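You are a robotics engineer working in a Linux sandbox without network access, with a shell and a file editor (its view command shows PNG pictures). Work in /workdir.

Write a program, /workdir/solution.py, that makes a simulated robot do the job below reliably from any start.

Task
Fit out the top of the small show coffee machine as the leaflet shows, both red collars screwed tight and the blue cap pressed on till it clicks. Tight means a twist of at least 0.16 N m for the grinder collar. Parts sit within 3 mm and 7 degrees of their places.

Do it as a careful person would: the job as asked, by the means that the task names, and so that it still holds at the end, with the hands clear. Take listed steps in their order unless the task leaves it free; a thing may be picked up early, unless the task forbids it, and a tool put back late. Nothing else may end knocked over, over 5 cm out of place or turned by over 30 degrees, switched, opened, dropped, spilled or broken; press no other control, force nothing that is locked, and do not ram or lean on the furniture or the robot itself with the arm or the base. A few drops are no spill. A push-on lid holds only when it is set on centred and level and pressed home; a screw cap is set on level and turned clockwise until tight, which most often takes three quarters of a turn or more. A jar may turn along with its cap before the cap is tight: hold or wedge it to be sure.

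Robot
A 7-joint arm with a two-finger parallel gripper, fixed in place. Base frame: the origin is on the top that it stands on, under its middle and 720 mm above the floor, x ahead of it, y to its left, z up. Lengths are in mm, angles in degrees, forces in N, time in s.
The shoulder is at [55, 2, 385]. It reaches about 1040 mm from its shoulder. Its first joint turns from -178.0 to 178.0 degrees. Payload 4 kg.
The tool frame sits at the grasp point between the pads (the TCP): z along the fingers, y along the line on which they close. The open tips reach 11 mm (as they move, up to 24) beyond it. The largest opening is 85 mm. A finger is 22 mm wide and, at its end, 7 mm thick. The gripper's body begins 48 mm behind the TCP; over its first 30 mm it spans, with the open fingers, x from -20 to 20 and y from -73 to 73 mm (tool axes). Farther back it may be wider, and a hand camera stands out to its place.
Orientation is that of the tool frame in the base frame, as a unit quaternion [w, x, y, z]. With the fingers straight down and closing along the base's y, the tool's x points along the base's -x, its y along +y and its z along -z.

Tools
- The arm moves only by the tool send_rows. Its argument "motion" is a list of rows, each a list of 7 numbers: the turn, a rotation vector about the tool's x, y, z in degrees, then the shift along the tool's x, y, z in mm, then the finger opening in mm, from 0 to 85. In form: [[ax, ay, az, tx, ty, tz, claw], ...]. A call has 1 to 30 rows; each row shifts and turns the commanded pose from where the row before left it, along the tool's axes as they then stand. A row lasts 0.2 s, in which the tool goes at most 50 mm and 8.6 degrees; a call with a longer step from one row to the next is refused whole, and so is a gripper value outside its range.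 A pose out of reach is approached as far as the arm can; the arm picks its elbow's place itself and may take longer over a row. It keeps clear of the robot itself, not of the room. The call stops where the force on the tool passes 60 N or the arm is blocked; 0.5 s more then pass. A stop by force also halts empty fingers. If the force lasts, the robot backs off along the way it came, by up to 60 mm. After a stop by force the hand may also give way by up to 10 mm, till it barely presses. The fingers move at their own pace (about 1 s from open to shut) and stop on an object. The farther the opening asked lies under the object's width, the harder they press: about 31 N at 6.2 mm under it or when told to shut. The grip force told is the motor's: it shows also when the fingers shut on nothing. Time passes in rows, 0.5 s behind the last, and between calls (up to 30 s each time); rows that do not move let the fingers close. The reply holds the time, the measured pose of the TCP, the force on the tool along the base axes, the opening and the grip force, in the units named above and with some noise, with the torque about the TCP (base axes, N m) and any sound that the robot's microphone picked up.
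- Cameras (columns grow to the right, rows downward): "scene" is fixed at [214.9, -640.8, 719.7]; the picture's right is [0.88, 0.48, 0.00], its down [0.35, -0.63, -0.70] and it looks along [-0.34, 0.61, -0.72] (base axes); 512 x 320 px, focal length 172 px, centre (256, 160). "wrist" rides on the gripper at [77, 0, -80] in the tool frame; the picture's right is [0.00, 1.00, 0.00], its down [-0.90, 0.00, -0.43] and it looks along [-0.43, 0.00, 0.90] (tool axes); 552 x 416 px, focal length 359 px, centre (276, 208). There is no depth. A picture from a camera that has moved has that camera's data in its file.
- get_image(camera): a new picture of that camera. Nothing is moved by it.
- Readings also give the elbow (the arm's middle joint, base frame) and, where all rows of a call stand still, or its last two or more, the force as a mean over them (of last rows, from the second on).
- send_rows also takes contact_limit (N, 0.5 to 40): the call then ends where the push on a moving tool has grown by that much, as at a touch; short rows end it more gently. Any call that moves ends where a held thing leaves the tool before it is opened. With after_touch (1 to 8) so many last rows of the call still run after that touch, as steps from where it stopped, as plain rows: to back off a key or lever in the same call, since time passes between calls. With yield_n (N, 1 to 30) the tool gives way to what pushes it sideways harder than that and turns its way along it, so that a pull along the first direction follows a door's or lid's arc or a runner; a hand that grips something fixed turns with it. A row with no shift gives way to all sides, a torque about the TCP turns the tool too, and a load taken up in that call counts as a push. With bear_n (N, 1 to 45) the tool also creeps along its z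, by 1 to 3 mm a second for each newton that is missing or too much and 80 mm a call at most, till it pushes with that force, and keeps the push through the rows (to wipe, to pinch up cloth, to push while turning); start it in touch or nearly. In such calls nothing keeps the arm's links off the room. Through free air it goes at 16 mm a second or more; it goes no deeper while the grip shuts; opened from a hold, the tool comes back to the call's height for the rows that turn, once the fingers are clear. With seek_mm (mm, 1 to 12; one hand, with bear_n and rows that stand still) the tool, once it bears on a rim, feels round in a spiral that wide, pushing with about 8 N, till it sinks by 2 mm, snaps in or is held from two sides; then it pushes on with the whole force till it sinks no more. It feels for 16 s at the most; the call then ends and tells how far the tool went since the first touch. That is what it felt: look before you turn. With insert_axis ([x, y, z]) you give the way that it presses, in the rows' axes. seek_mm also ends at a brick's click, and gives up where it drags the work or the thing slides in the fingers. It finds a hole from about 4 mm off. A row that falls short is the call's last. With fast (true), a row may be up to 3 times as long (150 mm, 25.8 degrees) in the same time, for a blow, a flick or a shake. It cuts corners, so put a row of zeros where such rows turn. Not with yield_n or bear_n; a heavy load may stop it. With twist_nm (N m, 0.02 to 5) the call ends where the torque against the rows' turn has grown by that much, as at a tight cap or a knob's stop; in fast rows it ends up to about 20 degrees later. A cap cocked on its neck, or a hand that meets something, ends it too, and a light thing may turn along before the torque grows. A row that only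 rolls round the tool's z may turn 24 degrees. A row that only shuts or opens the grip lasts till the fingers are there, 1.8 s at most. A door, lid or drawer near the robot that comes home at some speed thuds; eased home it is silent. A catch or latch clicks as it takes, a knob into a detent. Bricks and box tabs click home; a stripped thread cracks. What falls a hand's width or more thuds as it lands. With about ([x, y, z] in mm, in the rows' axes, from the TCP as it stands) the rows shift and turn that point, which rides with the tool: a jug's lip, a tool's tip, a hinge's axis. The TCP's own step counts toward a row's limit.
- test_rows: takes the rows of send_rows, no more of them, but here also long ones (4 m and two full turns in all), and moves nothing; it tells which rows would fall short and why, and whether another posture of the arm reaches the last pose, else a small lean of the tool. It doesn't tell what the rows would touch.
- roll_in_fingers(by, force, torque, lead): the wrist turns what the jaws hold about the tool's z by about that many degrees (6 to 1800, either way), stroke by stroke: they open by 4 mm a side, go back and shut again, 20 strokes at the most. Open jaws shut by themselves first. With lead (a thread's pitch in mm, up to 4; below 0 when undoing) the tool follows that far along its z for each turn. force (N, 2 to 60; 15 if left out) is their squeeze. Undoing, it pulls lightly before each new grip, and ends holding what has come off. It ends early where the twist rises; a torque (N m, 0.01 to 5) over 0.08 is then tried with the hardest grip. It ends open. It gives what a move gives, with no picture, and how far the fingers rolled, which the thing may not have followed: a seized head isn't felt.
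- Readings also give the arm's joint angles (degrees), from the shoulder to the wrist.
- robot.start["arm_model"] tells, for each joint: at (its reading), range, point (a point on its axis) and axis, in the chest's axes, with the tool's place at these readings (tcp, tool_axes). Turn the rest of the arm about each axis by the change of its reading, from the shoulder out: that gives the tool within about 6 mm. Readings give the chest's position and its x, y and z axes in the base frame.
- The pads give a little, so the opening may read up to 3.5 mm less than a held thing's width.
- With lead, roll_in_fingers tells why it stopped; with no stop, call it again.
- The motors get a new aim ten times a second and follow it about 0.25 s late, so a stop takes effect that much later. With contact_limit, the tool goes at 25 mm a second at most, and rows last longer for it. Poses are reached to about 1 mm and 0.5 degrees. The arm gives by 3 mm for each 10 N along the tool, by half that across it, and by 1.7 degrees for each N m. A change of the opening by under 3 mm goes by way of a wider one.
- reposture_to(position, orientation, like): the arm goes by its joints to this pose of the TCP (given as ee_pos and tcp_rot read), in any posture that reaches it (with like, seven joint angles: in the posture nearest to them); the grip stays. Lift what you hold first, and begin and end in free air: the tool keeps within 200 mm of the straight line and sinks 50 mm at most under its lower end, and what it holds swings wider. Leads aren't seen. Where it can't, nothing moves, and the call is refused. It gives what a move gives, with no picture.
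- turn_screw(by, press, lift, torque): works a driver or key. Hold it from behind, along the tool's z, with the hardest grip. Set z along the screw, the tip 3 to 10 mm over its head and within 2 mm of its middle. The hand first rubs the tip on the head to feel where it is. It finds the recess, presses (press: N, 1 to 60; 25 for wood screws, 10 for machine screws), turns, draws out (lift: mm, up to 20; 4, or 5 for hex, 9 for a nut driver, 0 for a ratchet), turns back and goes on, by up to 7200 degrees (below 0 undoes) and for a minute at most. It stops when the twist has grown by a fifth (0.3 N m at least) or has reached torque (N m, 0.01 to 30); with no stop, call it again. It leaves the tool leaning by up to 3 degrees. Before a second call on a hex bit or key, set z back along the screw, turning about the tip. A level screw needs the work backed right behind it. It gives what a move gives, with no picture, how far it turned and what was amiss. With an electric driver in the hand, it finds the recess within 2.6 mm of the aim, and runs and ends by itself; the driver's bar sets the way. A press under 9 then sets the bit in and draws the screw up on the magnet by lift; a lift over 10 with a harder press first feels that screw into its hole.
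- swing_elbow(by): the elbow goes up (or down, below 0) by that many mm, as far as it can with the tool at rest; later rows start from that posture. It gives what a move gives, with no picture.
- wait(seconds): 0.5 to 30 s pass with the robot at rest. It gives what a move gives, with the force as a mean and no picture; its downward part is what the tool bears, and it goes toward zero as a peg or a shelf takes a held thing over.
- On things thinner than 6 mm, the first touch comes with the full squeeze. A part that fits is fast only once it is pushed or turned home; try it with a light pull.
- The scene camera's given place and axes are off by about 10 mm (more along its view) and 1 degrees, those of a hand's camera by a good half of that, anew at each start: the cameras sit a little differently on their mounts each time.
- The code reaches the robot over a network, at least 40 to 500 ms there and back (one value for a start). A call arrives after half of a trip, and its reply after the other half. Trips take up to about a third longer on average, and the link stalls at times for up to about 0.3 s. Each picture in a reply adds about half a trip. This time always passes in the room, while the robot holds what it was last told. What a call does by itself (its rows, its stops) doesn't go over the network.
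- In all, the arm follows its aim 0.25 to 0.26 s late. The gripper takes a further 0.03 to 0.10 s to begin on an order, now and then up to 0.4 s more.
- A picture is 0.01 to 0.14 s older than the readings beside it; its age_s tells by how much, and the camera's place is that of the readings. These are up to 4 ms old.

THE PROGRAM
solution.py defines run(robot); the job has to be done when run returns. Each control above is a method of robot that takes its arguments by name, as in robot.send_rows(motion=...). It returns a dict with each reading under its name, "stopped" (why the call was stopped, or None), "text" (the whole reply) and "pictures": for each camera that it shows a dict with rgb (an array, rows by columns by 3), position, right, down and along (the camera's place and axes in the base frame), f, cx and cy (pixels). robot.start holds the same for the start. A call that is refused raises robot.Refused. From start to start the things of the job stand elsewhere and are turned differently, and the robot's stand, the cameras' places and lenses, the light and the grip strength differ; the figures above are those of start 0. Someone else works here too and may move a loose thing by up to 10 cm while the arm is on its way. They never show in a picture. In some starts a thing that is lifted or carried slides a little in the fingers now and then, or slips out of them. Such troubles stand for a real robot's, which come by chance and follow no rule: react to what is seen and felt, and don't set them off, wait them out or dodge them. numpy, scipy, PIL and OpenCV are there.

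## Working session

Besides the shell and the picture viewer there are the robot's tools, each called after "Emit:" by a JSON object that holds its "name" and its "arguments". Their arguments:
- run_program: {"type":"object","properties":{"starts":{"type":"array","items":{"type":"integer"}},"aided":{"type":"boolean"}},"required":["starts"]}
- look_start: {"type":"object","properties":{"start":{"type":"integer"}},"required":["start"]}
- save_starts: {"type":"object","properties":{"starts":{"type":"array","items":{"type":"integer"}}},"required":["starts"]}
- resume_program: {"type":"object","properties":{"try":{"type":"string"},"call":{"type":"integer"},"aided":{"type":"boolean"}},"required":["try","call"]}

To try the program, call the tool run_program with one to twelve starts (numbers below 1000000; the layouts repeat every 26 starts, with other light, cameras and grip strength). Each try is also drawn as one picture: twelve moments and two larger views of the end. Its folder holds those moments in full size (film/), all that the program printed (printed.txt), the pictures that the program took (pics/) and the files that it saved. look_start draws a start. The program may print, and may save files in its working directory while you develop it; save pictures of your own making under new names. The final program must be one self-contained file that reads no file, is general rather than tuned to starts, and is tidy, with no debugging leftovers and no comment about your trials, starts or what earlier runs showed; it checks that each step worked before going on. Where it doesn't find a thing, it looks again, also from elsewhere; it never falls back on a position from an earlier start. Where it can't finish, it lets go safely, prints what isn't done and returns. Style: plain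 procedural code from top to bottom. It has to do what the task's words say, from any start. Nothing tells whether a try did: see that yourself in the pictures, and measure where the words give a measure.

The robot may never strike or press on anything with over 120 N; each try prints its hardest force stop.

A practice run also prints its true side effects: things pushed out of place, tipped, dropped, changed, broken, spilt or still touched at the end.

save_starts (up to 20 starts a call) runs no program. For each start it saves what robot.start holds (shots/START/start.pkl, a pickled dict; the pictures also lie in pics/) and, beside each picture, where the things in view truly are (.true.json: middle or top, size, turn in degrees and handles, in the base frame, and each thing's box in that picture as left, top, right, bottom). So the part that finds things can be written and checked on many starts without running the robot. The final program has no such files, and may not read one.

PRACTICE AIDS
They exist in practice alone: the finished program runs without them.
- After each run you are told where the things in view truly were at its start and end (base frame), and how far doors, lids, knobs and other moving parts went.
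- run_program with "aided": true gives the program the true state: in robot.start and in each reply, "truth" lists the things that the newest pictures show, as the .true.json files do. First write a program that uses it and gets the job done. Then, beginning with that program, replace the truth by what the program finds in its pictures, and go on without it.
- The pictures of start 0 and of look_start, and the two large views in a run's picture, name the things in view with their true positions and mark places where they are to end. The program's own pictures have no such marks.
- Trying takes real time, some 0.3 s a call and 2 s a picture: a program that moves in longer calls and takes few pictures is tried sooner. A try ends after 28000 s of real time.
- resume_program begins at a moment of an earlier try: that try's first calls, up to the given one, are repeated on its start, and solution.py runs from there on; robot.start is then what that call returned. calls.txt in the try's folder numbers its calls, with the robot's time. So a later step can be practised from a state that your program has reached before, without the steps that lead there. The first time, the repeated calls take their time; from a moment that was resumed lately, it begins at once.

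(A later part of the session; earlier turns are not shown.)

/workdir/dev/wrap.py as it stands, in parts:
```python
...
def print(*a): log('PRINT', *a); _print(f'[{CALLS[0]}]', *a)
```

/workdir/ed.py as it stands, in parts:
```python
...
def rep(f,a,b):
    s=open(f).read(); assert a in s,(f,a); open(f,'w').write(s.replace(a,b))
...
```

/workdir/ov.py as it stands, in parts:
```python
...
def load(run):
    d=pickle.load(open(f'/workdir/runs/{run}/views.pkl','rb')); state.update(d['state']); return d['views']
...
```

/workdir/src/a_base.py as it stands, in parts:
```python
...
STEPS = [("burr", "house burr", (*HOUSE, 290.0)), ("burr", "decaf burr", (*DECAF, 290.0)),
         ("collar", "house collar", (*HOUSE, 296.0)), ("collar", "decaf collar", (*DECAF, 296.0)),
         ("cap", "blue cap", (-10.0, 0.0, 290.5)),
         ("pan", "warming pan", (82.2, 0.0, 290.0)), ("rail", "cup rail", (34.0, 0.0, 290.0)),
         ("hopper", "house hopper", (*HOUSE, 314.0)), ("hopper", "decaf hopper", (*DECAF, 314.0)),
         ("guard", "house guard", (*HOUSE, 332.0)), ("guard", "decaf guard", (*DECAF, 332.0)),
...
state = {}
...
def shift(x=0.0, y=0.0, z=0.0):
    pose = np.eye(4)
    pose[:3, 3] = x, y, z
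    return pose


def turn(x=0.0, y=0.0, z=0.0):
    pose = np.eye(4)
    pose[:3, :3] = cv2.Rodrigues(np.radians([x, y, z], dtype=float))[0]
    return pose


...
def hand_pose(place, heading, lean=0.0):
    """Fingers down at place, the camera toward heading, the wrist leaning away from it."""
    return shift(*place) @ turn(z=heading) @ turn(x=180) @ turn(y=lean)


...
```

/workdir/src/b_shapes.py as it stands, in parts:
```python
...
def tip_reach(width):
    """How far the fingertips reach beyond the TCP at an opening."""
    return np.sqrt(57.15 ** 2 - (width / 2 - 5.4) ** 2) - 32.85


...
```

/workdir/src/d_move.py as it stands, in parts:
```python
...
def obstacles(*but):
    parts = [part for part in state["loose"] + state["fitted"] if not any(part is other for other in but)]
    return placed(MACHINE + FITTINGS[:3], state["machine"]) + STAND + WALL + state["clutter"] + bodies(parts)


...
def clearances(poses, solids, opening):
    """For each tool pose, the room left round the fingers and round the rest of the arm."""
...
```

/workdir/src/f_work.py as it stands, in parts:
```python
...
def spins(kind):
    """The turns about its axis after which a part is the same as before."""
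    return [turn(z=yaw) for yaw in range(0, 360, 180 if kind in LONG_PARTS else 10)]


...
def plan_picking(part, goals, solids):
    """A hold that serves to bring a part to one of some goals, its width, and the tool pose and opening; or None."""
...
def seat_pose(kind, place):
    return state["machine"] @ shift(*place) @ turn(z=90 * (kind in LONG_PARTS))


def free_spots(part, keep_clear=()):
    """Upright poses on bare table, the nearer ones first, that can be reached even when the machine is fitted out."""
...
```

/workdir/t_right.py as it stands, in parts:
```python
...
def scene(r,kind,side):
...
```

```bash
cd /workdir; cat src/f_work.py
```

```text
# ---------------------------------------------------------------- choosing grips

def holds(kind):
    """The ways to hold a part: tool poses in the part's frame, each with its width and what speaks against it."""
    width, lowest, aim = GRIPS[kind]
    if kind == "hopper":
        spots = [(shift(0, side * 56.5, aim), 0) for side in (-1, 1)]
    elif kind == "rail":
        spots = [(shift(along, 0, aim) @ turn(x=roll), 0.1 * abs(along) + 0.25 * abs(roll))
                 for along in (-40, 0, 40) for roll in (-32, -24, -12, 0, 12, 24, 32)]
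    else:
        spots = [(shift(along, 0, aim), 0.1 * abs(along)) for along in ((-30, 0, 30) if kind == "pan" else (0,))]
    ways = []
    for lean in (0, -8, 8, -16, 16, -24, 24, -33, 33, -43, 43):
        depth = min(14, (aim - lowest - 11 * abs(np.sin(np.radians(lean)))) / np.cos(np.radians(lean)))
        grip = hand_pose((0, 0, 0), 0, lean) @ shift(z=depth - tip_reach(width))
        ways += [(spot @ grip, width, cost + 0.15 * abs(lean) + 0.003 * lean ** 2) for spot, cost in spots]
    width = RIGHTING_WIDTHS.get(kind, width)
    for spot in [shift(RAIL_END) @ turn(z=yaw) for yaw in (-90, 90)] if kind == "rail" else [np.eye(4)]:
        ways += [(spot @ hand_pose((0, 0, height), 0, side * lean) @ shift(z=depth - tip_reach(width)),
                  width, 0.4 * lean - depth)
                 for height, lean in RIGHTING.get(kind, []) for side in (-1, 1) for depth in (4, 7)]
    return ways


def spins(kind):
    """The turns about its axis after which a part is the same as before."""
    return [turn(z=yaw) for yaw in range(0, 360, 180 if kind in LONG_PARTS else 10)]


def merits(poses, solids, opening):
    """How good each tool pose is to work in; minus infinity where it can't be taken."""
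    fingers, rest = clearances(poses, solids, opening)
    joints = postures(poses)[0]
    slant = np.degrees(np.arccos(np.clip(-np.asarray(poses)[:, 2, 2], -1, 1)))
    strain = 0.02 * np.abs(joints[:, 6]) + 0.02 * np.abs(joints[:, 4]) + 0.2 * np.maximum(0, 45 - joints[:, 3])
    merit = 1.5 * np.minimum(fingers, 8) + 0.7 * np.minimum(rest, 20) - strain - 0.002 * slant ** 2
    return np.where(np.minimum(fingers, rest) > 0, merit, -np.inf)


def best_first(merit, count):
    return [index for index in np.argsort(-merit)[:count] if merit[index] > -np.inf]


def standing(kind, hold):
    """The pose in which to let a part go: so near upright that it drops onto its foot, or else lying at rest."""
    axis = np.cross(hold[:3, 2], [0, 0, -1])
    tilt = max(0, np.degrees(np.arctan2(length(axis), -hold[2, 2])) - FLATTEST)
    if tilt > 0.75 * np.degrees(np.arctan2(rims(kind)[0][0], HEIGHTS[kind] / 2)):
        tilt = min((rest for rest in AT_REST[kind] if rest > tilt - 2), default=tilt)
    return resting(kind, turn(*axis * tilt / (length(axis) + 1e-9)))


def plan_placing(kind, hold, width, goals, solids):
    """The one of some goals onto which the arm can best bring a held part down, suitably spun; or None."""
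    opening, rest = min(85, width + 14), standing(kind, hold)
    for goal in goals:
        if goal[2, 3] < TOP / 2 or hold[2, 2] < -0.65:
            poses = [goal @ spin @ rest for spin in spins(kind)]
            for index in best_first(merits([pose @ hold for pose in poses], solids, opening), 5):
                if climb(shift(z=HOVER) @ poses[index] @ hold, solids, opening, body_points(kind, inverse(hold))):
                    return poses[index]
    return None


def plan_picking(part, goals, solids):
    """A hold that serves to bring a part to one of some goals, its width, and the tool pose and opening; or None."""
    kind, useless = part["kind"], set()
    ways = [(hold, width, part["pose"] @ spin @ hold, cost) for hold, width, cost in holds(kind) for spin in spins(kind)]
    snug = min(5, distance(solids, body_points(kind, part["pose"])).min() - 1)
    for slack in (20, 7):
        merit = merits([way[2] for way in ways], solids, min(85, GRIPS[kind][0] + slack)) - [way[3] for way in ways]
        for index in best_first(merit, 60):
            hold, width, tool, _ = ways[index]
            way, load = np.array(line(tool, tool @ shift(z=-STANDOFF), 10, 5)), body_points(kind, inverse(hold))
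            opening = min(85, width + slack)
            if (id(hold) not in useless and room([tool, *way], solids, opening).min() > 0
                    and gaps(solids, way, load).min() > snug and climb(way[-1], solids, opening, load)):
                if plan_placing(kind, hold, width, goals, solids) is not None:
                    return hold, width, tool, opening
                useless.add(id(hold))
    return None


def seat_pose(kind, place):
    return state["machine"] @ shift(*place) @ turn(z=90 * (kind in LONG_PARTS))


def free_spots(part, keep_clear=()):
    """Upright poses on bare table, the nearer ones first, that can be reached even when the machine is fitted out."""
    kind, (cells, bare) = part["kind"], state["bare"]
    solids = obstacles(part) + bodies({"kind": step[0], "pose": seat_pose(step[0], step[2])} for step in STEPS)
    poses = np.array([shift(*spot) @ turn(z=bearing(spot) + yaw) for spot in cells[bare > min(RADII[kind], 90) + 35]
                      for yaw in ((0, 45, 90, -45) if kind in LONG_PARTS else (0,))])
    if not len(poses):
        return []
    apart = gaps([*solids, *keep_clear], poses, body_points(kind, np.eye(4), 20))
    merit = merits(poses @ min(holds(kind), key=lambda way: way[2])[0], solids, min(85, GRIPS[kind][0] + 20))
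    merit += np.where(apart > 12, 0.3 * apart, -np.inf) - 0.01 * length(poses[:, :3, 3] - part["pose"][:3, 3])
    spots = []
    while merit.max() > -np.inf and len(spots) < 12:
        spots.append(poses[merit.argmax()])
        merit[length(poses[:, :3, 3] - spots[-1][:3, 3]) < 90] = -np.inf
    return spots


# ---------------------------------------------------------------- picking up

def lose(part):
    forget(part)
    state["lost_at"] = middle_of(part["kind"], part["pose"])
    raise RuntimeError(f"the {part['kind']} is no longer where it was")


def check_place(part, views):
    if not still_there(part, views):
        lose(part)


def sight(part):
    """Looks at a part, if need be from several sides, and gives the view that shows it as a list."""
    for far, aside, slant in ((400, 0, 0), (280, -50, 20), (280, 50, 20)):
        views = look_at(middle_of(part["kind"], part["pose"]), far, aside, slant)
        if still_there(part, views):
            return views
    return lose(part)


def pick(part, goals):
    """Takes a part up with a grip that serves to bring it to one of some goals; tells whether there is such a grip."""
    kind, views = part["kind"], sight(part)
    plan = plan_picking(part, goals, obstacles(part))
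    if not plan:
        return False
    hold, expected, tool, opening = plan
    grip, state["claw"] = inverse(part["pose"]) @ tool, opening
    go_to(tool @ shift(z=-STANDOFF))
    views = views if kind in LONG_PARTS or part["pose"][2, 2] < 0.999 else []
    for back in (35, 28):
        views.append(take_view())
        check_place(part, views)
        move(part["pose"] @ grip @ shift(z=-back), contact_limit=8)
    tool = part["pose"] @ grip
    if not move(tool, 4, contact_limit=8) and length(state["tool"][:3, 3] - tool[:3, 3]) > 3:
        raise RuntimeError(f"the fingers met something beside the {kind}")
    check_place(part, views + [take_view()])
    width = set_fingers(0)
    if abs(width - expected) > min(4, 0.85 * expected):
        set_fingers(opening)
        raise RuntimeError(f"the fingers missed the {kind}")
    x, _, z = (inverse(tool) @ state["tool"])[:3, 3]
    forget(part)
    state["held"] = dict(part, hold=hold @ shift(x, 0, z), width=width)
    move(tool @ shift(z=-STANDOFF))
    return True


def plan_dragging(part, solids):
    """The tool poses between which the shut fingertips can draw a squat part into the open, or None."""
    kind, axis = part["kind"], part["pose"][:3, 2]
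    body, middle = body_points(kind, part["pose"]), middle_of(kind, part["pose"])
    tips = [hand_pose([*middle[:2], body[:, 2].max() - 6], heading, lean) @ turn(x=cant)
            for heading in range(0, 360, 10) for lean in range(-60, 61, 10) for cant in (-30, -15, 0, 15, 30)]
    tools = [shift(z=np.abs(tip[2, :2]) @ [11, 7]) @ tip @ shift(z=-tip_reach(0)) for tip in tips]
    # A part on its side would roll away, unless it is drawn along its axis.
    angles = np.degrees(np.arctan2(axis[1], axis[0])) + np.arange(0, 360, 15 if abs(axis[2]) > 0.3 else 180)
    ways = [np.array([shift(*(turn(z=angle) @ shift(far))[:2, 3]) for far in range(10, 101, 10)]) for angle in angles]
    ways = [way for way in ways if gaps(solids, way, body).min() > min(distance(solids, body).min() - 1, 5)
            and distance([state["table"]], carried(way[-1], body)).max() < -40]
    for index in best_first(merits(tools, solids, 0), 20) if HEIGHTS[kind] < 60 and RADII[kind] < 30 else ():
        tool, over = tools[index], shift(z=25) @ tools[index]
        clear = [way for way in ways if room([*way @ tool, way[-1] @ over], solids, 0).min() > 0]
        if clear and room(line(over, over @ shift(z=-60), 10, 5), solids, 0).min() > 0:
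            return tool, max(clear, key=lambda way: gaps(solids, way, body).sum())[-1] @ tool
    return None


def drag_out(part):
    """Draws a part into the open; tells whether there is room for that."""
    plan = plan_dragging(part, obstacles(part))
    if plan:
        start, end = plan
        set_fingers(0)
        go_to(shift(z=25) @ start @ shift(z=-60))
        move(shift(z=25) @ start, contact_limit=6)
        move(shift(z=-4) @ start, 1.5, contact_limit=3)
        move(end @ inverse(start) @ state["aim"], 5, contact_limit=15)
        rise(25)
        forget(part)
        look_over(carried(state["tool"], [0, 0, tip_reach(0)]) * [1, 1, 0], 130)
    return bool(plan)


def check_hold():
    """Measures how the part sits in the fingers, where it may have slid or, more rarely, pivoted."""
    held, views = state["held"], [take_view()]
    kind, pads, pose = held["kind"], state["tool"] @ shift(z=12), state["tool"] @ inverse(held["hold"])
    play = PLAY.get(kind, USUAL_PLAY)
    best = best_fit(kind, [shift(z=-slide * play[2]) @ pose for slide in (0, 0.8, 1.6)], views, play, pads)
    mark, looks, _ = judge(kind, best, views)
    if looks and mark < 0.7:
        starts = [nudged(shift(z=-slide) @ pose, pads, (along, 0, 0, 0, pivot, 0))
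                  for pivot in range(-60, 61, 12) for slide in (0, 7, 14) for along in (-5, 0, 5)]
        pivoted = best_fit(kind, starts, views, (4, 1, 5, 4, 8, 2), pads)
        best = pivoted if judge(kind, pivoted, views)[0] > max(mark + 0.15, 0.74) else best
    held["hold"] = inverse(best) @ state["tool"]


# ---------------------------------------------------------------- putting down

def bring_over(goals):
    """Carries the held part to just above one of some goals; gives the pose in which it is to be let go."""
    held = state["held"]
    for _ in range(2):
        hold = held["hold"]
        goal = plan_placing(held["kind"], hold, held["width"], goals, obstacles())
        if goal is None:
            raise RuntimeError(f"there is no room to put the {held['kind']} down")
        go_to(shift(z=HOVER) @ goal @ hold)
        check_hold()
        if length(rotation_between(hold, held["hold"])) < 6:
            break
    return goal


def lower(goal, start):
    """Feels the held part down from a height over goal; tells how far above goal it meets something."""
    target = goal @ state["held"]["hold"]
    if move(shift(z=start) @ target, contact_limit=6):
        move(shift(z=-4) @ target, 1.5, contact_limit=6)
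    return state["tool"][2, 3] - target[2, 3]


def release():
    held, state["held"] = state["held"], None
    set_fingers(min(85, held["width"] + 14))
    move(state["aim"] @ shift(z=-25), 8)
    rise(50)


def set_down(goals):
    """Stands the held part on the table and looks how it has come to rest."""
    goal = bring_over(goals)
    lower(goal, 12)
    release()
    if not examine(goal[:3, 3] * [1, 1, 0]):
        look_over(goal[:3, 3] * [1, 1, 0], 260)


def set_aside(part, keep_clear=()):
    """Stands a part upright on a free spot; tells whether it could be gripped for that."""
    goals = free_spots(part, keep_clear)
    picked = pick(part, goals)
    if picked:
        set_down(goals)
    return picked


def clear_the_way(part):
    """Sets aside the loose parts that keep the hand from gripping or drawing a part; tells whether it moved any."""
    solids = obstacles(*state["loose"])
    grip = plan_picking(part, free_spots(part), solids)
    tools = [grip[2]] if grip else plan_dragging(part, solids) or []
    way = [pose for tool in tools for pose in line(tool @ shift(z=-STANDOFF), tool, 30, 5)]
    hand = [solid for pose in way for solid in placed(HAND_SOLIDS + finger_solids(60), pose)]
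    in_the_way = [other for other in state["loose"]
                  if other is not part and distance(hand, body_points(other["kind"], other["pose"])).min() < 12]
    return any([set_aside(other, [dict(solid, outer=solid["outer"] + 25) for solid in hand]) for other in in_the_way])


def make_reachable(part):
    """Does one thing toward getting a grip on a part: stands it elsewhere, draws it out or clears the way to it."""
    its_place = bodies([part]) if part["pose"][2, 2] > 0.99 else []
    if not (set_aside(part, its_place) or drag_out(part) or clear_the_way(part)):
        raise RuntimeError(f"there is no room to grip the {part['kind']}")


def seat(goal):
    """Feels the held part into its seat, trying all round the aim where it lands on a rim."""
    held = state["held"]
    entry, enough = SEATING[held["kind"]]
    goal = bring_over([goal])
    for far in (0, 0, 1.2, 2.4):
        for angle in np.linspace(0, 360, max(1, round(4 * far)), endpoint=False):
            height = lower(shift(*(turn(z=angle) @ shift(far))[:2, 3]) @ goal, entry + 7)
            if height < enough:
                return
            rise(max(entry + 7 - height, 5))
        if held["kind"] == "rail":
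            # The camera can't tell how far the rail has slid, so its feet feel for the top beside the pins.
            rise(12)
            slide = lower(shift(*-24 * state["machine"][:2, 0]) @ goal, entry + 19)
            held["hold"] = shift(z=slide) @ held["hold"]
            rise(entry + 7)
        else:
            rise(20)
            check_hold()
    raise RuntimeError(f"the {held['kind']} did not go into its seat")


def hand_over(pose, opening, height):
    """Brings the empty hand, fingers straight down, to a height over a fitted part."""
    poses = [hand_pose(pose[:3, 3] + [0, 0, height], heading) for heading in range(-180, 180, 10)]
    tool = poses[np.argmax(merits([shift(z=40) @ pose for pose in poses], obstacles(), opening))]
    set_fingers(opening)
    go_to(shift(z=40) @ tool)
    move(shift(z=25) @ tool)
    move(tool, 3, contact_limit=6)


def roll(degrees):
    return note(state["robot"].roll_in_fingers(by=degrees, force=30, torque=TIGHT, lead=2 if degrees > 0 else -2))


def tighten(goal):
    """Screws a collar down until the wrist feels it is tight; backs it off first if it has jammed."""
    for jammed in (False, True):
        hand_over(goal, 74, 18 + tip_reach(58))
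        if jammed:
            roll(-360)
        for _ in range(5):
            if roll(1800)["stopped"]:
                break
        set_fingers(0)
        tight = any(send([[0, 0, 1, 0, 0, 0]] + [STILL] * 3)["wrist_torque"][2] > TIGHT for _ in range(25))
        set_fingers(74)
        rise(75)
        if tight and sits_right("collar", goal, 0)[0]:
            return
    raise RuntimeError("the collar did not screw down tight")


def press_home(goal):
    """Presses the cap with the shut fingertips until it clicks."""
    hand_over(goal, 0, HEIGHTS["cap"] + tip_reach(0))
    for force in (20, 30, 42):
        send([STILL] * 8, bear_n=force)
        clicked = "snap" in state["sounds"] or "click" in state["sounds"]
        if clicked:
            break
    rise(60)
    set_fingers(60)
    if not (clicked and sits_right("cap", goal, 0)[0]):
        raise RuntimeError("the cap did not click home")


def seen_in_place(kind, goal, views, proud):
    """Whether some views show a part at goal or no more than proud above it, and its pose if they show it at all."""
    middle, starts = middle_of(kind, goal), [shift(z=height) @ goal for height in (0, 3.5, 7)]
    pose = best_fit(kind, starts, views, (2, 2, 4, 1, 1, kind in LONG_PARTS), shift(*middle))
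    x, y, z = middle_of(kind, pose) - middle
    if judge(kind, pose, views)[0] < 0.7 * PASS_MARKS[kind]:
        return False, None
    return np.hypot(x, y) < 2.5 and -3.5 < z < 2 + proud and length(rotation_between(goal, pose)) < 5, pose


def sits_right(kind, goal, proud):
    """Looks at a fitted part, from more sides if it doesn't seem to be in its place."""
    views, verdict = [], (False, None)
    for aside in (-80, 80) if kind in LONG_PARTS else (None, -80, 80):
        views += [take_view()] if aside is None else look_at(middle_of(kind, goal), 280, aside, 25)
        verdict = seen_in_place(kind, goal, views, proud) if views else verdict
        if verdict[0]:
            break
    return verdict


def keep_in_reach(part, goal):
    """Sets aside the other parts that the arm could no longer get at once this one is at goal."""
    for other in [other for other in state["loose"] if other is not part]:
        solids = obstacles(other) + placed(BODIES[part["kind"]], goal)
        tools = [other["pose"] @ spin @ hold for hold, _, _ in holds(other["kind"]) for spin in spins(other["kind"])]
        now, then = (room(tools, around, GRIPS[other["kind"]][0]).max() for around in (obstacles(other), solids))
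        if then < min(now - 1, 8):
            set_aside(other)


def put_on(kind, goal):
    """Fetches the loose part of a kind that lies on the side of goal, and puts it into its seat."""
    side = np.sign((goal - state["machine"])[1, 3])
    for _ in range(5):
        part = max(find(kind), key=lambda part: side * part["pose"][1, 3] + 9 * part["pose"][2, 3])
        if goal[2, 3] + HEIGHTS[kind] > SHOULDER[2]:
            keep_in_reach(part, goal)
        if pick(part, [goal]):
            state["sounds"] = ""
            seat(goal)
            release()
            state["fitted"].append({"kind": kind, "pose": goal, "fast": kind not in PROUD})
            return
        make_reachable(part)
    raise RuntimeError(f"no grip was found on the {kind}")


def fit(kind, goal):
    """Does one step of the leaflet, or what is left of it."""
    if not any(part["pose"] is goal for part in state["fitted"]):
        put_on(kind, goal)
    part = next(part for part in state["fitted"] if part["pose"] is goal)
    right, pose = sits_right(kind, goal, 0 if part["fast"] else PROUD[kind])
    if not right:
        state["fitted"] = [other for other in state["fitted"] if other is not part]
        if pose is None:
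            state["lost_at"] = middle_of(kind, goal)
        else:
            state["loose"].append({"kind": kind, "pose": pose})
        raise RuntimeError(f"the {kind} does not sit in its place")
    if not part["fast"]:
        (tighten if kind == "collar" else press_home)(goal)
        part["fast"] = True


# ---------------------------------------------------------------- the job

def back_off():
    """Draws the fingers out of whatever they are at, if there is room behind the hand."""
    behind = state["aim"] @ shift(z=-40)
    here, there = room([state["aim"], behind], *setting())
    if there > min(here, 5) - 1:
        move(behind, contact_limit=10)


def persist(name, action, *arguments):
    """Tries an action until it works, each time with an empty hand; tells whether it did."""
    troubles = []
    while len(troubles) < 9 and max(map(troubles.count, troubles), default=0) < 4:
        try:
            if troubles and "machine" in state:
                back_off()
            if state["held"]:
                set_down(free_spots(state["held"]))
            action(*arguments)
            return True
        except (RuntimeError, state["robot"].Refused) as trouble:
            print(f"{name}: {trouble}")
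            troubles.append(str(trouble))
    return False


def withdraw():
    """Takes the hand clear of the machine, and gives views of its top."""
    return [view for aside in (-50, 50) for view in look_at(carried(state["machine"], [0, 0, 330]), 360, aside, 15)]


def run(robot):
    state.clear()
    state.update(robot=robot, claw=85, sounds="", mount_error=np.eye(4), held=None, loose=[], fitted=[], clutter=[])
    note(robot.start)
    if not (persist("finding the machine", find_machine) and persist("finding the parts", survey)):
        print("Nothing is done.")
        return
    steps = [(name, kind, seat_pose(kind, place)) for kind, name, place in STEPS]
    for index, (name, kind, goal) in enumerate(steps):
        if not persist(name, fit, kind, goal):
            persist("letting go", withdraw)
            print("Not done:", ", ".join(step[0] for step in steps[index:]))
            return
    views = withdraw()
    undone = [name for name, kind, goal in steps if kind in UNCOVERED
              and not (views and seen_in_place(kind, goal, views, 1)[0]) and not persist(name, fit, kind, goal)]
    print("Not done: " + ", ".join(undone) if undone else "All parts are fitted.")
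```

```bash
cd /workdir; cat mk.sh ed.py; echo ------; cat dev/wrap.py; echo ------; cat dev/w1.py; echo -----; cat dev/x6.py dev/x7.py; echo ------; cat ev.sh; echo -----; cat t_plan.py; echo -----; cat t_right.py
```

```text
#!/bin/sh
cd /workdir; cat src/*.py dev/wrap.py "$@" > solution.py; python3 -m py_compile solution.py
def sub(f,a,b,new):
    s=open(f).read(); i=s.index(a); j=s.index(b,i) if b else len(s); open(f,'w').write(s[:i]+new+s[j:])
def rep(f,a,b):
    s=open(f).read(); assert a in s,(f,a); open(f,'w').write(s.replace(a,b))
A,B,C,D,E_,F=['/workdir/src/'+n+'.py' for n in('a_base','b_shapes','c_see','d_move','e_find','f_work')]
------


# ================= development logging
import pickle, time, traceback, inspect
np.set_printoptions(precision=1, suppress=True, linewidth=220)
LOG = []; VIEWS = []; CALLS = [0]; CPU0 = time.process_time()
def log(*a): LOG.append(f"[{CALLS[0]} {state['reply']['time_s']:.0f}s] " + ' '.join(str(x) for x in a))
class Proxy:
    def __init__(s, r): s.r = r; s.start = r.start; s.Refused = r.Refused
    def __getattr__(s, n):
        def f(**k):
            try: r = getattr(s.r, n)(**k)
            except s.Refused as e:
                log('REFUSED', n, str(e)[:150]); raise
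            CALLS[0] += 1
            if n != 'get_image':
                o = {a: b for a, b in k.items() if a not in ('motion', 'position', 'orientation', 'like', 'insert_axis')}
                who = '/'.join(fr.function for fr in inspect.stack(0)[1:9][::-1] if fr.function not in ('g', 'send', 'follow', '<genexpr>', 'run', '<module>', '<listcomp>'))[-45:]
                LOG.append(f"   .{CALLS[0]} {r['time_s']:.0f}s {who} {n[:4]}{len(k.get('motion', []))} {o or ''} p{np.array(r['ee_pos'])} F{np.array(r['ft_force'])} tz{r['wrist_torque'][2]} w{r['width']} q{np.array(r['joint angles']).round().astype(int)} {r.get('heard') or ''} {r['stopped'] or ''}")
                if r['stopped'] and 'contact_limit' not in k and n != 'roll_in_fingers' or 'leant' in r['text']: (print if 'leant' in r['text'] else log)('!!', [l for l in r['text'].split('\n') if 'leant' in l or 'stopped' in l])
            else: state['truth'] = r.get('truth')
            return r
        return f
def near_truth(p, far=70):
    T = [t for t in state.get('truth') or [] if length(np.array(t['centre']) - p) < far]
    return [(t['name'], t['centre'], t.get('tilt'), t.get('yaw')) for t in sorted(T, key=lambda t: length(np.array(t['centre']) - p))[:2]]
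def wrap(name, after):
    f = globals()[name]
    def g(*a, **k):
        r = f(*a, **k); after(r, *a, **k); return r
    globals()[name] = g
def _view(v):
    VIEWS.append(dict(call=CALLS[0], who=[fr.function for fr in inspect.stack(0)[2:9] if fr.function != 'g'], mount=v['mount'], lens=v['lens'], tool=v['tool'], width=v['width'], truth=state.get('truth'),
                      held=state['held'] and dict(state['held']), fitted=list(state['fitted']), png=cv2.imencode('.png', v['rgb'].astype('uint8'))[1]))
wrap('take_view', _view)
wrap('find_machine', lambda r: log('machine', state['machine'][:3, 3], rotation_between(np.eye(4), state['machine']).round(2).tolist()))
wrap('survey', lambda r: log('survey', [(p['kind'], *p['pose'][:2, 3].round().astype(int).tolist(), round(float(p['mark']), 2)) for p in state['loose']], 'missing', [k for k in PASS_MARKS if missing(k)], 'clutter', [(*c['frame'][:2, 3].astype(int).tolist(), int(c['outer'])) for c in state['clutter'] if c['frame'][0, 3] > 150]))
wrap('examine', lambda r, place: log('EXAMINE', place, r and [(p['kind'], middle_of(p['kind'], p['pose']), int(np.degrees(np.arccos(np.clip(p['pose'][2, 2], -1, 1)))), round(float(p['mark']), 2)) for p in state['loose'][-1:]], near_truth(place + [0, 0, 20])))
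wrap('still_there', lambda r, part, *a: log('place', r, round(float(part.get('mark', 0)), 2), part['kind'], middle_of(part['kind'], part['pose']), near_truth(middle_of(part['kind'], part['pose']))[:1]))
wrap('plan_picking', lambda r, part, *a: log('plan', part['kind'], r and (r[2][:3, 2].round(2).tolist(), 'lean', int(np.degrees(np.arccos(np.clip(-r[0][2, 2], -1, 1)))), r[3], np.ravel(clearances([r[2]], obstacles(part), r[3])))))
_run = run
def run(robot):
    try: _run(Proxy(robot))
    except Exception: print(traceback.format_exc()[-900:])
    finally:
        log('cpu', time.process_time() - CPU0)
        open('log.txt', 'w').write('\n'.join(LOG) + '\n')
        pickle.dump(dict(views=VIEWS, state={k: v for k, v in state.items() if k not in ('robot', 'reply', 'views')}), open('views.pkl', 'wb'))
_print = print
def print(*a): log('PRINT', *a); _print(f'[{CALLS[0]}]', *a)
------
_ch = check_hold
def check_hold():
    h = state['held']; P = state['tool'] @ inverse(h['hold']); _ch(); r = state['tool'] @ inverse(h['hold']); m = middle_of(h['kind'], r)
    t = [t for t in near_truth(m) if h['kind'].split()[-1] in t[0]]
    log('hold', h['kind'], 'w', h['width'], 'change', m - middle_of(h['kind'], P), 'tilt', np.degrees(np.arccos([r[2, 2]])), *(('err', m - t[0][1], 'true tilt', t[0][2]) if t else ()))
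wrap('sits_right', lambda r, kind, goal, *a: log('SITS', kind, r[0], r[1] is not None and (middle_of(kind, r[1]) - middle_of(kind, goal), rotation_between(goal, r[1])), [(np.array(t[1]) - middle_of(kind, goal), t[2]) for t in near_truth(middle_of(kind, goal), 25) if kind.split()[-1] in t[0]]))
wrap('set_down', lambda r, goal: log('set down', [(p['kind'], p['pose'][:2, 3], p['pose'][2, 2].round(2)) for p in state['loose'][-1:]]))
wrap('drag_out', lambda r, part: log('drag', r, [(p['kind'], p['pose'][:2, 3]) for p in [part] + state['loose'][-1:]]))
-----
def topple(kind, side, lean, tilt, drop=3, xy=None, heading=None):
    """dev: pick a part with a leaning hold and let it go tilted"""
    part = max([p for p in state['loose'] if p['kind'] == kind], key=lambda p: side * p['pose'][1, 3])
    global holds
    old = holds; hs = [h for h in old(kind) if abs(np.degrees(np.arccos(-h[0][2, 2])) - lean) < 3]
    holds = lambda k: hs
    goals = free_spots(part) if xy is None else [shift(*xy)]
    try: ok = pick(part, goals)
    finally: holds = old
    if not ok: print('no topple plan', kind); return
    hold = state['held']['hold']; solids = obstacles(); load = body_points(kind, inverse(hold))
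    for g in goals:
        poses = [g @ shift(z=drop) @ resting(kind, turn(z=yaw) @ turn(x=tilt) @ s) for yaw in range(0, 360, 15) for s in [turn(z=a) for a in ((0, 180) if kind in LONG_PARTS else (0, 90, 180, 270))]]
        m = merits([p @ hold for p in poses], solids, min(85, GRIPS[kind][0] + 14))
        if m.max() > -np.inf: break
    else: print('no topple place', kind); set_down(goals); return
    p = poses[m.argmax()]
    go_to(shift(z=HOVER) @ p @ hold); move(p @ hold, contact_limit=6); release()
    at = middle_of(kind, p) * [1, 1, 0]
    state['lost_at'] = at
    try: find(kind)
    except RuntimeError as e: print(e)
    q = state['loose'][-1]
    print('TOPPLED', kind, tilt, '->', q['kind'], middle_of(q['kind'], q['pose']), int(np.degrees(np.arccos(np.clip(q['pose'][2, 2], -1, 1)))), round(float(q['mark']), 2), near_truth(middle_of(q['kind'], q['pose']))[:1])
def prepare(robot):
    state.clear()
    state.update(robot=robot, claw=85, sounds="", mount_error=np.eye(4), held=None, loose=[], fitted=[], clutter=[])
    note(robot.start); find_machine(); survey()
def _run(robot):
    prepare(robot)
    for a in (('collar', 1, 65, 135), ('collar', -1, 50, 92), ('cap', 1, 65, 135), ('burr', 1, 50, 92), ('guard', 1, 0, 60), ('guard', -1, 58, 115), ('rail', 1, 32, 80), ('hopper', 1, 0, 50)):
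        persist('topple', topple, *a)
    pickle.dump(state['loose'], open('loose.pkl', 'wb'))
------
#!/bin/sh
grep -v "^   \." /workdir/runs/$1/log.txt | awk -F'[][ ]' -v a=$2 -v b=$3 '$2>=a && $2<=b' | grep -E "${4:-.}" | cut -c1-${5:-190}
-----
from ov import *
lay=pickle.load(open('layouts.pkl','rb'))
def setup(s):
    ym,L=lay[s]; state.update(machine=shift(327,ym),fitted=[],held=None,loose=[],clutter=[])
    for t in L:
        if t['name'] in KIND:
            P=true_pose(t) if not t['tilt'] else shift(*t['centre'])@turn(z=-58)@turn(x=53)@shift(z=-43)
            state['loose'].append(dict(kind=KIND[t['name']],pose=P))
        else: state['clutter'].append(tube(0,t['size'][2],0.,frame=true_pose(t),half=np.array(t['size'][:2])/2))
def one(s):
    setup(s); o=[]; t0=time.time()
    for kind,name,place in STEPS:
        goal=seat_pose(kind,place); part=min([p for p in state['loose'] if p['kind']==kind],key=lambda part: np.sign(place[1]) * -part["pose"][1, 3])
        p=plan_picking(part,[goal],obstacles(part))
        if not p: o.append(f'**{name} {part["pose"][:2,3].astype(int)}')
        else:
            sl=np.degrees(np.arccos(-p[0][2,2])); c=np.ravel(clearances([p[2]],obstacles(part),p[3]))
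            if sl>20 or c[1]<10 or c[0]<5: o.append(f'{name} {sl:.0f}deg {c.astype(int)}')
        forget(part); state['fitted'].append(dict(kind=kind,pose=goal))
    return f'{s} y{lay[s][0]} {time.time()-t0:.0f}s '+'; '.join(o)
if __name__=='__main__':
    from multiprocessing import Pool
    print('\n'.join(Pool(2).map(one,eval(sys.argv[1]))))
-----
from ov import *
lay=pickle.load(open('layouts.pkl','rb'))
runs=sorted(d.split('/')[-1] for d in glob.glob('runs/02[01]_*'))
def scene(r,kind,side):
    V=load(r); s=int(r.split('start')[1])%26
    views=[full(v) for v in V if 'survey' in v['who'] and 'examine' not in v['who']][:10]
    ym,L=lay[s]; state['loose']=[dict(kind=KIND[t['name']],pose=true_pose(t)) for t in L if t['name'] in KIND]; state['fitted']=[]; state['held']=None
    map_table(views)
    for k,name,place in STEPS:
        part=max([p for p in state['loose'] if p['kind']==k],key=lambda part: np.sign(place[1]) * part["pose"][1, 3])
        forget(part)
        if k==kind and (np.sign(place[1])!=-side or 'lid' in k): return part
        state['fitted'].append(dict(kind=k,pose=seat_pose(k,place)))
def one(a):
    kind,tilt,i=a; rng=np.random.default_rng(i); part=scene(runs[i%len(runs)],kind,(-1)**i); o=''
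    while len(o)<3:
        P=shift(*part['pose'][:2,3]+rng.normal(0,30,2))@resting(kind,turn(z=rng.uniform(0,360))@turn(x=tilt))
        if distance(obstacles(),body_points(kind,P)).min()<0: continue
        q=dict(kind=kind,pose=P); state['loose'].append(q)
        o+='+' if plan_picking(q,free_spots(q),obstacles(q)) else 'd' if plan_dragging(q,obstacles(q)) else 'c' if plan_picking(q,free_spots(q),obstacles(*state['loose'])) else '-'; forget(q)
    return o
if __name__=='__main__':
    from multiprocessing import Pool
    pool=Pool(2)
    for kind,tilt in eval(sys.argv[1]):
        t0=time.time(); o=pool.map(one,[(kind,tilt,i) for i in range(12)]); print(kind,tilt,' '.join(o),''.join(o).count('+'),'/36',int(time.time()-t0),flush=True)
```

```bash
cd /workdir; ls; ls runs 2>/dev/null | tail -30; cat ov.py; cat vw.py
```

```text
__pycache__
ba0.py
ba1.py
bak
cal.pkl
cand.pkl
carve.py
data.py
dev
ed.py
ev.sh
g.py
layouts.pkl
lg.sh
lst.py
lst2.py
meas.py
meas2.py
meas3.py
mk.sh
ov.py
pics
runs
sheet.py
shots
solution.py
src
start0
t_cal.py
t_chk.py
t_cl.py
t_diag.py
t_drag.py
t_elb.py
t_find.py
t_g.py
t_g2.py
t_hold.py
t_loc.py
t_map.py
t_odd.py
t_ov.py
t_pl.py
t_plan.py
t_r2.py
t_rail.py
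t_rep.py
t_rib.py
t_right.py
t_rz.py
vw.py
x52.npy
018_start8
018_start9
019_start12
019_start20
019_start24
019_start5
020_start37
020_start38
020_start40
020_start41
020_start42
020_start43
020_start44
020_start45
020_start46
020_start47
020_start49
020_start50
021_start13
021_start3
021_start37
021_start42
021_start47
021_start50
022_start2
022_start21
023_start13
023_start3
023_start39
023_start55
import pickle,glob,sys,time
exec(''.join(open(f).read() for f in sorted(glob.glob('/workdir/src/*.py'))))
from data import *; from sheet import sheet
np.set_printoptions(precision=2,suppress=True,linewidth=200)
def true_pose(t): return shift(t['centre'][0],t['centre'][1],t['foot_top_z'][0])@turn(z=t['yaw'])
def overlay(v,pts,c,half,size=400,gamma=1):
    u=pixels(v,np.array(c,float)); h=half*v['lens'][0,0]/carried(inverse(camera(v)),c)[2]; sc=size/2/h
    im=cv2.warpAffine((255*(v['rgb']/255.)**gamma).astype('uint8'),np.array([[1/sc,0,u[0]-h],[0,1/sc,u[1]-h]]),(size,size),flags=cv2.INTER_CUBIC|cv2.WARP_INVERSE_MAP)
    for q in (pixels(v,pts)-u+h)*sc:
        if np.abs(q).max()<5000: cv2.circle(im,(int(round(q[0])),int(round(q[1]))),1,(0,255,0),-1)
    return im
state['white']=np.array([200.,195,185]); cv2.setNumThreads(1)
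def load(run):
    d=pickle.load(open(f'/workdir/runs/{run}/views.pkl','rb')); state.update(d['state']); return d['views']
def full(v):
    if 'rgb' not in v:
        v['rgb']=cv2.imdecode(v['png'],1).astype('f4'); v['edges']=edge_field(v['rgb']); v['masks']={}
    return v
def show(ims,out,cols=3,scale=1):
    ims=[cv2.resize(np.uint8(i),None,fx=scale,fy=scale,interpolation=cv2.INTER_AREA) for i in ims]; ims+=[0*ims[0]]*(-len(ims)%cols)
    cv2.imwrite(out,np.vstack([np.hstack(ims[k:k+cols]) for k in range(0,len(ims),cols)])[...,::-1])
def lab(im,t):
    im=np.ascontiguousarray(np.uint8(im)); cv2.putText(im,str(t),(4,18),0,.6,(255,255,0),2); return im
from ov import *
# vw.py out cols run:call,call ...
ims=[]
for a in sys.argv[3:]:
    r,c=a.split(':'); V=load(r); 
    for v in V:
        if v['call'] in eval('['+c+']') if '..' not in c else int(c.split('..')[0])<=v['call']<=int(c.split('..')[1]):
            im=full(v)['rgb']; im=np.clip(im*min(3,200/np.percentile(im,95)),0,255); ims.append(lab(im,f"{r[4:]} {v['call']}"))
show(ims,sys.argv[1],int(sys.argv[2]),min(1,1500/552/int(sys.argv[2])))
```

```bash
cd /workdir; export OMP_NUM_THREADS=1 OPENBLAS_NUM_THREADS=1; python3 t_plan.py "range(26)"; python3 - <<'E'
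import pickle
lay=pickle.load(open('layouts.pkl','rb'))
for s in (3,20,23):
    print(s,lay[s][0])
    for t in lay[s][1]: print('  ',t['name'],t['centre'],t['size'],t['yaw'])
E
```

```text
0 y50 2s house burr 24deg [24 20]; decaf lid 24deg [40 18]
1 y-50 2s decaf guard 24deg [40 16]
2 y50 2s 
3 y0 2s **house burr [ 145 -130]; house guard 8deg [40  5]; **decaf guard [488 197]
4 y100 2s house burr 16deg [10  4]; decaf guard 24deg [40  0]
5 y-50 2s house burr 24deg [3 3]; house guard 16deg [40  4]; **decaf guard [529  80]
6 y50 2s house burr 24deg [ 8 20]; house collar 16deg [24  9]
7 y50 2s house guard 24deg [18 16]
8 y50 2s house burr 24deg [10 13]; house guard 16deg [40  8]; decaf guard 24deg [40  0]
9 y50 2s cup rail 32deg [11 23]
10 y100 2s house collar 24deg [ 7 13]
11 y50 2s house guard 24deg [40 16]; decaf guard 16deg [40  9]; house lid 24deg [40 17]
12 y100 2s house burr 24deg [21 23]; house collar 24deg [15  6]; decaf guard 24deg [40 19]
13 y50 2s **decaf hopper [ 68 313]; decaf guard 24deg [23 20]
14 y50 2s house guard 24deg [40 12]
15 y50 2s house guard 24deg [40 19]
16 y50 2s house burr 24deg [ 9 22]; blue cap 24deg [3 3]; house guard 24deg [40 13]
17 y50 2s house burr 24deg [12 17]
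18 y-50 2s decaf guard 24deg [40 19]; house lid 24deg [40 20]
19 y50 2s decaf guard 24deg [40  1]
20 y50 2s house collar 24deg [11 28]; **cup rail [212 232]; house guard 24deg [40 14]
21 y50 2s 
22 y50 2s house guard 24deg [40  8]; decaf guard 24deg [24 20]
23 y50 2s cup rail 29deg [9 0]
24 y150 2s house guard 33deg [10 23]
25 y50 2s house guard 24deg [40 19]
3 0
   cup warming pan [479.0, -277.0, 10.0] [200.0, 80.0, 20.0] 87.0
   cup rail [439.0, 516.0, 29.0] [262.0, 26.0, 58.0] 118.0
   ring burr [145.0, -130.0, 12.0] [40.0, 39.0, 24.0] 175.0
   empty bean hopper [259.0, -328.0, 43.0] [116.0, 113.0, 86.0] -3.0
   finger guard [385.0, -241.0, 28.0] [46.0, 46.0, 56.0] -18.0
   house lid [271.0, -585.0, 15.0] [117.0, 117.0, 30.0] -101.0
   ring burr [385.0, 267.0, 12.0] [40.0, 39.0, 24.0] -8.0
   empty bean hopper [198.0, 223.0, 43.0] [116.0, 113.0, 86.0] -142.0
   decaf lid [151.0, 517.0, 15.0] [117.0, 117.0, 30.0] -95.0
   tablet chute cap [303.0, -433.0, 10.0] [38.0, 38.0, 19.0] -128.0
   grinder collar [443.0, -485.0, 16.0] [58.0, 58.0, 32.0] -16.0
   grinder collar [298.0, 377.0, 16.0] [58.0, 58.0, 32.0] 79.0
   finger guard [488.0, 197.0, 28.0] [46.0, 46.0, 56.0] 148.0
   coffee bag [-68.0, 400.0, 108.0] [125.0, 62.0, 215.0] 82.0
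   coffee bag [-38.0, 559.0, 108.0] [125.0, 62.0, 215.0] 73.0
20 50
   cup warming pan [499.0, -296.0, 10.0] [200.0, 80.0, 20.0] 91.0
   cup rail [212.0, 232.0, 29.0] [262.0, 26.0, 58.0] -1.0
   ring burr [262.0, -181.0, 12.0] [40.0, 39.0, 24.0] 125.0
   empty bean hopper [251.0, -308.0, 43.0] [116.0, 113.0, 86.0] -89.0
   finger guard [353.0, -187.0, 28.0] [46.0, 46.0, 56.0] 160.0
   house lid [291.0, -509.0, 15.0] [117.0, 117.0, 30.0] 146.0
   ring burr [491.0, 276.0, 12.0] [40.0, 39.0, 24.0] 2.0
   empty bean hopper [213.0, 359.0, 43.0] [116.0, 113.0, 86.0] -68.0
   finger guard [351.0, 413.0, 28.0] [46.0, 46.0, 56.0] -112.0
   decaf lid [140.0, 556.0, 15.0] [117.0, 117.0, 30.0] 39.0
   grinder collar [453.0, 372.0, 16.0] [58.0, 58.0, 32.0] 92.0
   grinder collar [458.0, -132.0, 16.0] [58.0, 58.0, 32.0] 80.0
   tablet chute cap [432.0, -492.0, 10.0] [38.0, 38.0, 19.0] 51.0
   coffee bag [-68.0, 450.0, 108.0] [125.0, 62.0, 215.0] 82.0
   coffee bag [-38.0, 609.0, 108.0] [125.0, 62.0, 215.0] 73.0
   leaflet [-7.0, -456.0, 133.0] [420.0, 193.0, 265.0] 110.0
23 50
   cup warming pan [492.0, -257.0, 10.0] [200.0, 80.0, 20.0] -105.0
   cup rail [350.0, 230.0, 29.0] [262.0, 26.0, 58.0] 6.0
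   ring burr [487.0, -489.0, 12.0] [40.0, 39.0, 24.0] -58.0
   empty bean hopper [270.0, -262.0, 43.0] [116.0, 113.0, 86.0] 87.0
   finger guard [360.0, -395.0, 28.0] [46.0, 46.0, 56.0] 54.0
   house lid [249.0, -419.0, 15.0] [117.0, 117.0, 30.0] 93.0
   ring burr [337.0, 585.0, 12.0] [40.0, 39.0, 24.0] 139.0
   empty bean hopper [144.0, 361.0, 43.0] [116.0, 113.0, 86.0] -82.0
   finger guard [388.0, 408.0, 28.0] [46.0, 46.0, 56.0] 98.0
   decaf lid [116.0, 536.0, 15.0] [117.0, 117.0, 30.0] -153.0
   tablet chute cap [279.0, -535.0, 10.0] [38.0, 38.0, 19.0] -108.0
   grinder collar [375.0, -228.0, 16.0] [58.0, 58.0, 32.0] 87.0
   grinder collar [458.0, 501.0, 16.0] [58.0, 58.0, 32.0] 174.0
   coffee bag [-68.0, 450.0, 108.0] [125.0, 62.0, 215.0] 82.0
   coffee bag [-38.0, 609.0, 108.0] [125.0, 62.0, 215.0] 73.0
   leaflet [25.0, -410.0, 133.0] [420.0, 193.0, 265.0] 104.0
```

```bash
cd /workdir; export OMP_NUM_THREADS=1 OPENBLAS_NUM_THREADS=1; cat > t_l20.py <<'E'
from t_right import *
for r in ('020_start46','020_start49'):
    part=scene(r,'rail',1); state['loose'].append(part); kind='rail'
    goal=seat_pose('rail',STEPS[6][2])
    for nm,sol in (('all',obstacles(part)),('fixed',obstacles(*state['loose']))):
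      for goals in ([goal],free_spots(part)):
        p=plan_picking(part,goals,sol)
        print(r,nm,len(goals),p and (p[0][:3,3],p[0][:3,2],p[1],p[3],np.ravel(clearances([p[2]],sol,p[3]))))
    sol=obstacles(part); res=[]
    for along in range(-90,91,30):
      for roll in range(-56,57,8):
        for lean in (0,-16,16,-33,33):
          for sp in spins('rail'):
            t=part['pose']@sp@shift(along,0,52)@turn(x=roll)@hand_pose((0,0,0),0,lean)@shift(z=14-tip_reach(12)); res.append((along,roll,lean,sp[0,0],t))
    f,rest=clearances([x[-1] for x in res],sol,19); m=np.minimum(f,rest)
    for i in np.argsort(-m)[:14]: print(res[i][:4],f[i].round(),rest[i].round())
    for mr in (32,40,48):
        i=max([i for i in range(len(res)) if abs(res[i][1])<=mr and abs(res[i][0])<=30],key=lambda i:m[i]); print(mr,res[i][:4],f[i].round(),rest[i].round())
E
python3 t_l20.py
```

```text
020_start46 all 1 None
020_start46 all 9 None
020_start46 fixed 1 (array([-42.84,   5.25,  60.39]), array([ 0.28, -0.51, -0.82]), 12, 32, array([7.69, 0.41]))
020_start46 fixed 9 (array([-42.84,   5.25,  60.39]), array([ 0.28, -0.51, -0.82]), 12, 32, array([7.69, 0.41]))
(90, -56, -16, np.float64(1.0)) 9.0 9.0
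(-90, 48, 16, np.float64(-1.0)) 9.0 10.0
(90, -48, -16, np.float64(1.0)) 9.0 10.0
(-60, 56, 33, np.float64(-1.0)) 9.0 8.0
(60, -56, -33, np.float64(1.0)) 9.0 8.0
(-90, 56, 33, np.float64(-1.0)) 8.0 7.0
(90, -56, -33, np.float64(1.0)) 8.0 7.0
(60, 40, -16, np.float64(-1.0)) 16.0 6.0
(-60, -40, 16, np.float64(1.0)) 16.0 6.0
(-90, 40, 0, np.float64(-1.0)) 10.0 4.0
(90, -40, 0, np.float64(1.0)) 10.0 4.0
(60, 32, -16, np.float64(-1.0)) 16.0 4.0
(-90, 56, 16, np.float64(-1.0)) 9.0 3.0
(60, -48, -33, np.float64(1.0)) 9.0 3.0
32 (30, 32, -16, np.float64(-1.0)) 12.0 -2.0
40 (30, 32, -16, np.float64(-1.0)) 12.0 -2.0
48 (30, 32, -16, np.float64(-1.0)) 12.0 -2.0
020_start49 all 1 (array([44.19,  3.83, 60.59]), array([-0.41, -0.37, -0.83]), 12, 32, array([9.44, 1.91]))
020_start49 all 12 (array([118.  ,  15.6 ,  25.19]), array([-0.  , -0.79, -0.62]), 26, 46, array([33.3 , 14.39]))
020_start49 fixed 1 (array([44.19,  3.83, 60.59]), array([-0.41, -0.37, -0.83]), 12, 32, array([9.44, 1.91]))
020_start49 fixed 12 (array([118.  ,  15.6 ,  25.19]), array([-0.  , -0.79, -0.62]), 26, 46, array([33.3 , 14.39]))
(90, -48, 0, np.float64(1.0)) 24.0 25.0
(-90, 48, 0, np.float64(-1.0)) 24.0 25.0
(90, -40, 0, np.float64(1.0)) 22.0 26.0
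(-90, 40, 0, np.float64(-1.0)) 22.0 26.0
(90, -48, 16, np.float64(1.0)) 22.0 23.0
(-90, 48, -16, np.float64(-1.0)) 22.0 23.0
(90, -40, -16, np.float64(1.0)) 21.0 24.0
(-90, 40, 16, np.float64(-1.0)) 21.0 24.0
(60, -48, 0, np.float64(1.0)) 21.0 21.0
(-60, 48, 0, np.float64(-1.0)) 21.0 21.0
(60, -48, -16, np.float64(1.0)) 20.0 21.0
(-60, 48, 16, np.float64(-1.0)) 20.0 21.0
(90, -40, 16, np.float64(1.0)) 20.0 20.0
(-90, 40, -16, np.float64(-1.0)) 20.0 20.0
32 (-30, 32, 33, np.float64(-1.0)) 11.0 3.0
40 (-30, 40, 33, np.float64(-1.0)) 11.0 12.0
48 (-30, 48, 16, np.float64(-1.0)) 13.0 19.0
```

```bash
cd /workdir; export OMP_NUM_THREADS=1 OPENBLAS_NUM_THREADS=1; grep -B8 "hold rail" runs/021_start42/log.txt | cut -c1-200; python3 - <<'E'
from ed import *
rep(F,'''                 for along in (-40, 0, 40) for roll in (-32, -24, -12, 0, 12, 24, 32)]''','''                 for along in (-64, -32, 0, 32, 64) for roll in (-46, -39, -32, -24, -12, 0, 12, 24, 32, 39, 46)]''')
E
python3 t_l20.py | grep ^020; python3 t_plan.py "[9,20,23]"
```

```text
   .313 737s persist/fit/put_on/pick/move send1 {'contact_limit': 8} p[472.6 431.3  90.5] F[0.6 0.3 0.4] tz-0.05 w33.8 q[46 58  0 73  1 49 57]  
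   .314 739s persist/fit/put_on/pick/move send8 {'contact_limit': 8} p[472.5 430.6  61.7] F[-0.5 -0.2 -0.3] tz0.0 w33.8 q[46 61  0 72  1 47 57]  
[315 739s] place True 2.12 rail [472.7 431.6  29. ] [('cup rail', [473.0, 432.0, 29.0], 0, 104.0)]
   .316 741s persist/fit/put_on/pick/set_fingers send1  p[472.6 430.9  62.1] F[0.4 1.  0.2] tz0.0 w11.4 q[46 61  0 72  1 47 57]  
   .317 744s persist/fit/put_on/pick/move send10  p[473.1 431.9 152.9] F[-0.6  0.6 -1.2] tz0.01 w11.4 q[46 53  0 70  0 56 58]  
   .318 746s fit/put_on/seat/bring_over/go_to/travel send9  p[412.2 365.2 440.3] F[ 0.9 -0.1 -2.7] tz0.0 w11.4 q[46 27 -1 64  0 88 58]  
   .319 748s fit/put_on/seat/bring_over/go_to/travel send9  p[418.3 190.5 422.5] F[-0.8  0.1 -1.3] tz-0.02 w11.4 q[30 13  2 88 -1 78 70]  
   .320 751s fit/put_on/seat/bring_over/go_to/travel send9  p[362.5  49.  414.4] F[ 0.2  0.  -1.2] tz-0.02 w11.4 q[ 18   0   9 105   0  75  81]  
[321 751s] hold rail w 11.4 change [ 0.5 -0.  -0. ] tilt [0.2] err [ 0.9 -0.4  0.3] true tilt 0
020_start46 all 1 (array([65.43, -2.12, 61.97]), array([-0.14,  0.21, -0.97]), 12, 32, array([10.83,  0.95]))
020_start46 all 9 (array([65.43, -2.12, 61.97]), array([-0.14,  0.21, -0.97]), 12, 32, array([10.83,  0.95]))
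020_start46 fixed 1 (array([ 0.  ,  7.41, 59.15]), array([ 0.  , -0.72, -0.69]), 12, 32, array([ 8.64, 14.67]))
020_start46 fixed 9 (array([ 0.  ,  7.41, 59.15]), array([ 0.  , -0.72, -0.69]), 12, 32, array([ 8.64, 14.67]))
020_start49 all 1 (array([65.43,  6.42, 59.92]), array([-0.14, -0.62, -0.77]), 12, 32, array([19.34, 19.78]))
020_start49 all 12 (array([65.43,  6.42, 59.92]), array([-0.14, -0.62, -0.77]), 12, 32, array([19.34, 19.78]))
020_start49 fixed 1 (array([65.43,  6.42, 59.92]), array([-0.14, -0.62, -0.77]), 12, 32, array([19.34, 19.78]))
020_start49 fixed 12 (array([65.43,  6.42, 59.92]), array([-0.14, -0.62, -0.77]), 12, 32, array([19.34, 19.78]))
9 y50 2s cup rail 32deg [11 23]
20 y50 2s house collar 24deg [11 28]; cup rail 14deg [10  0]; house guard 24deg [40 14]
23 y50 2s cup rail 40deg [19 20]
```

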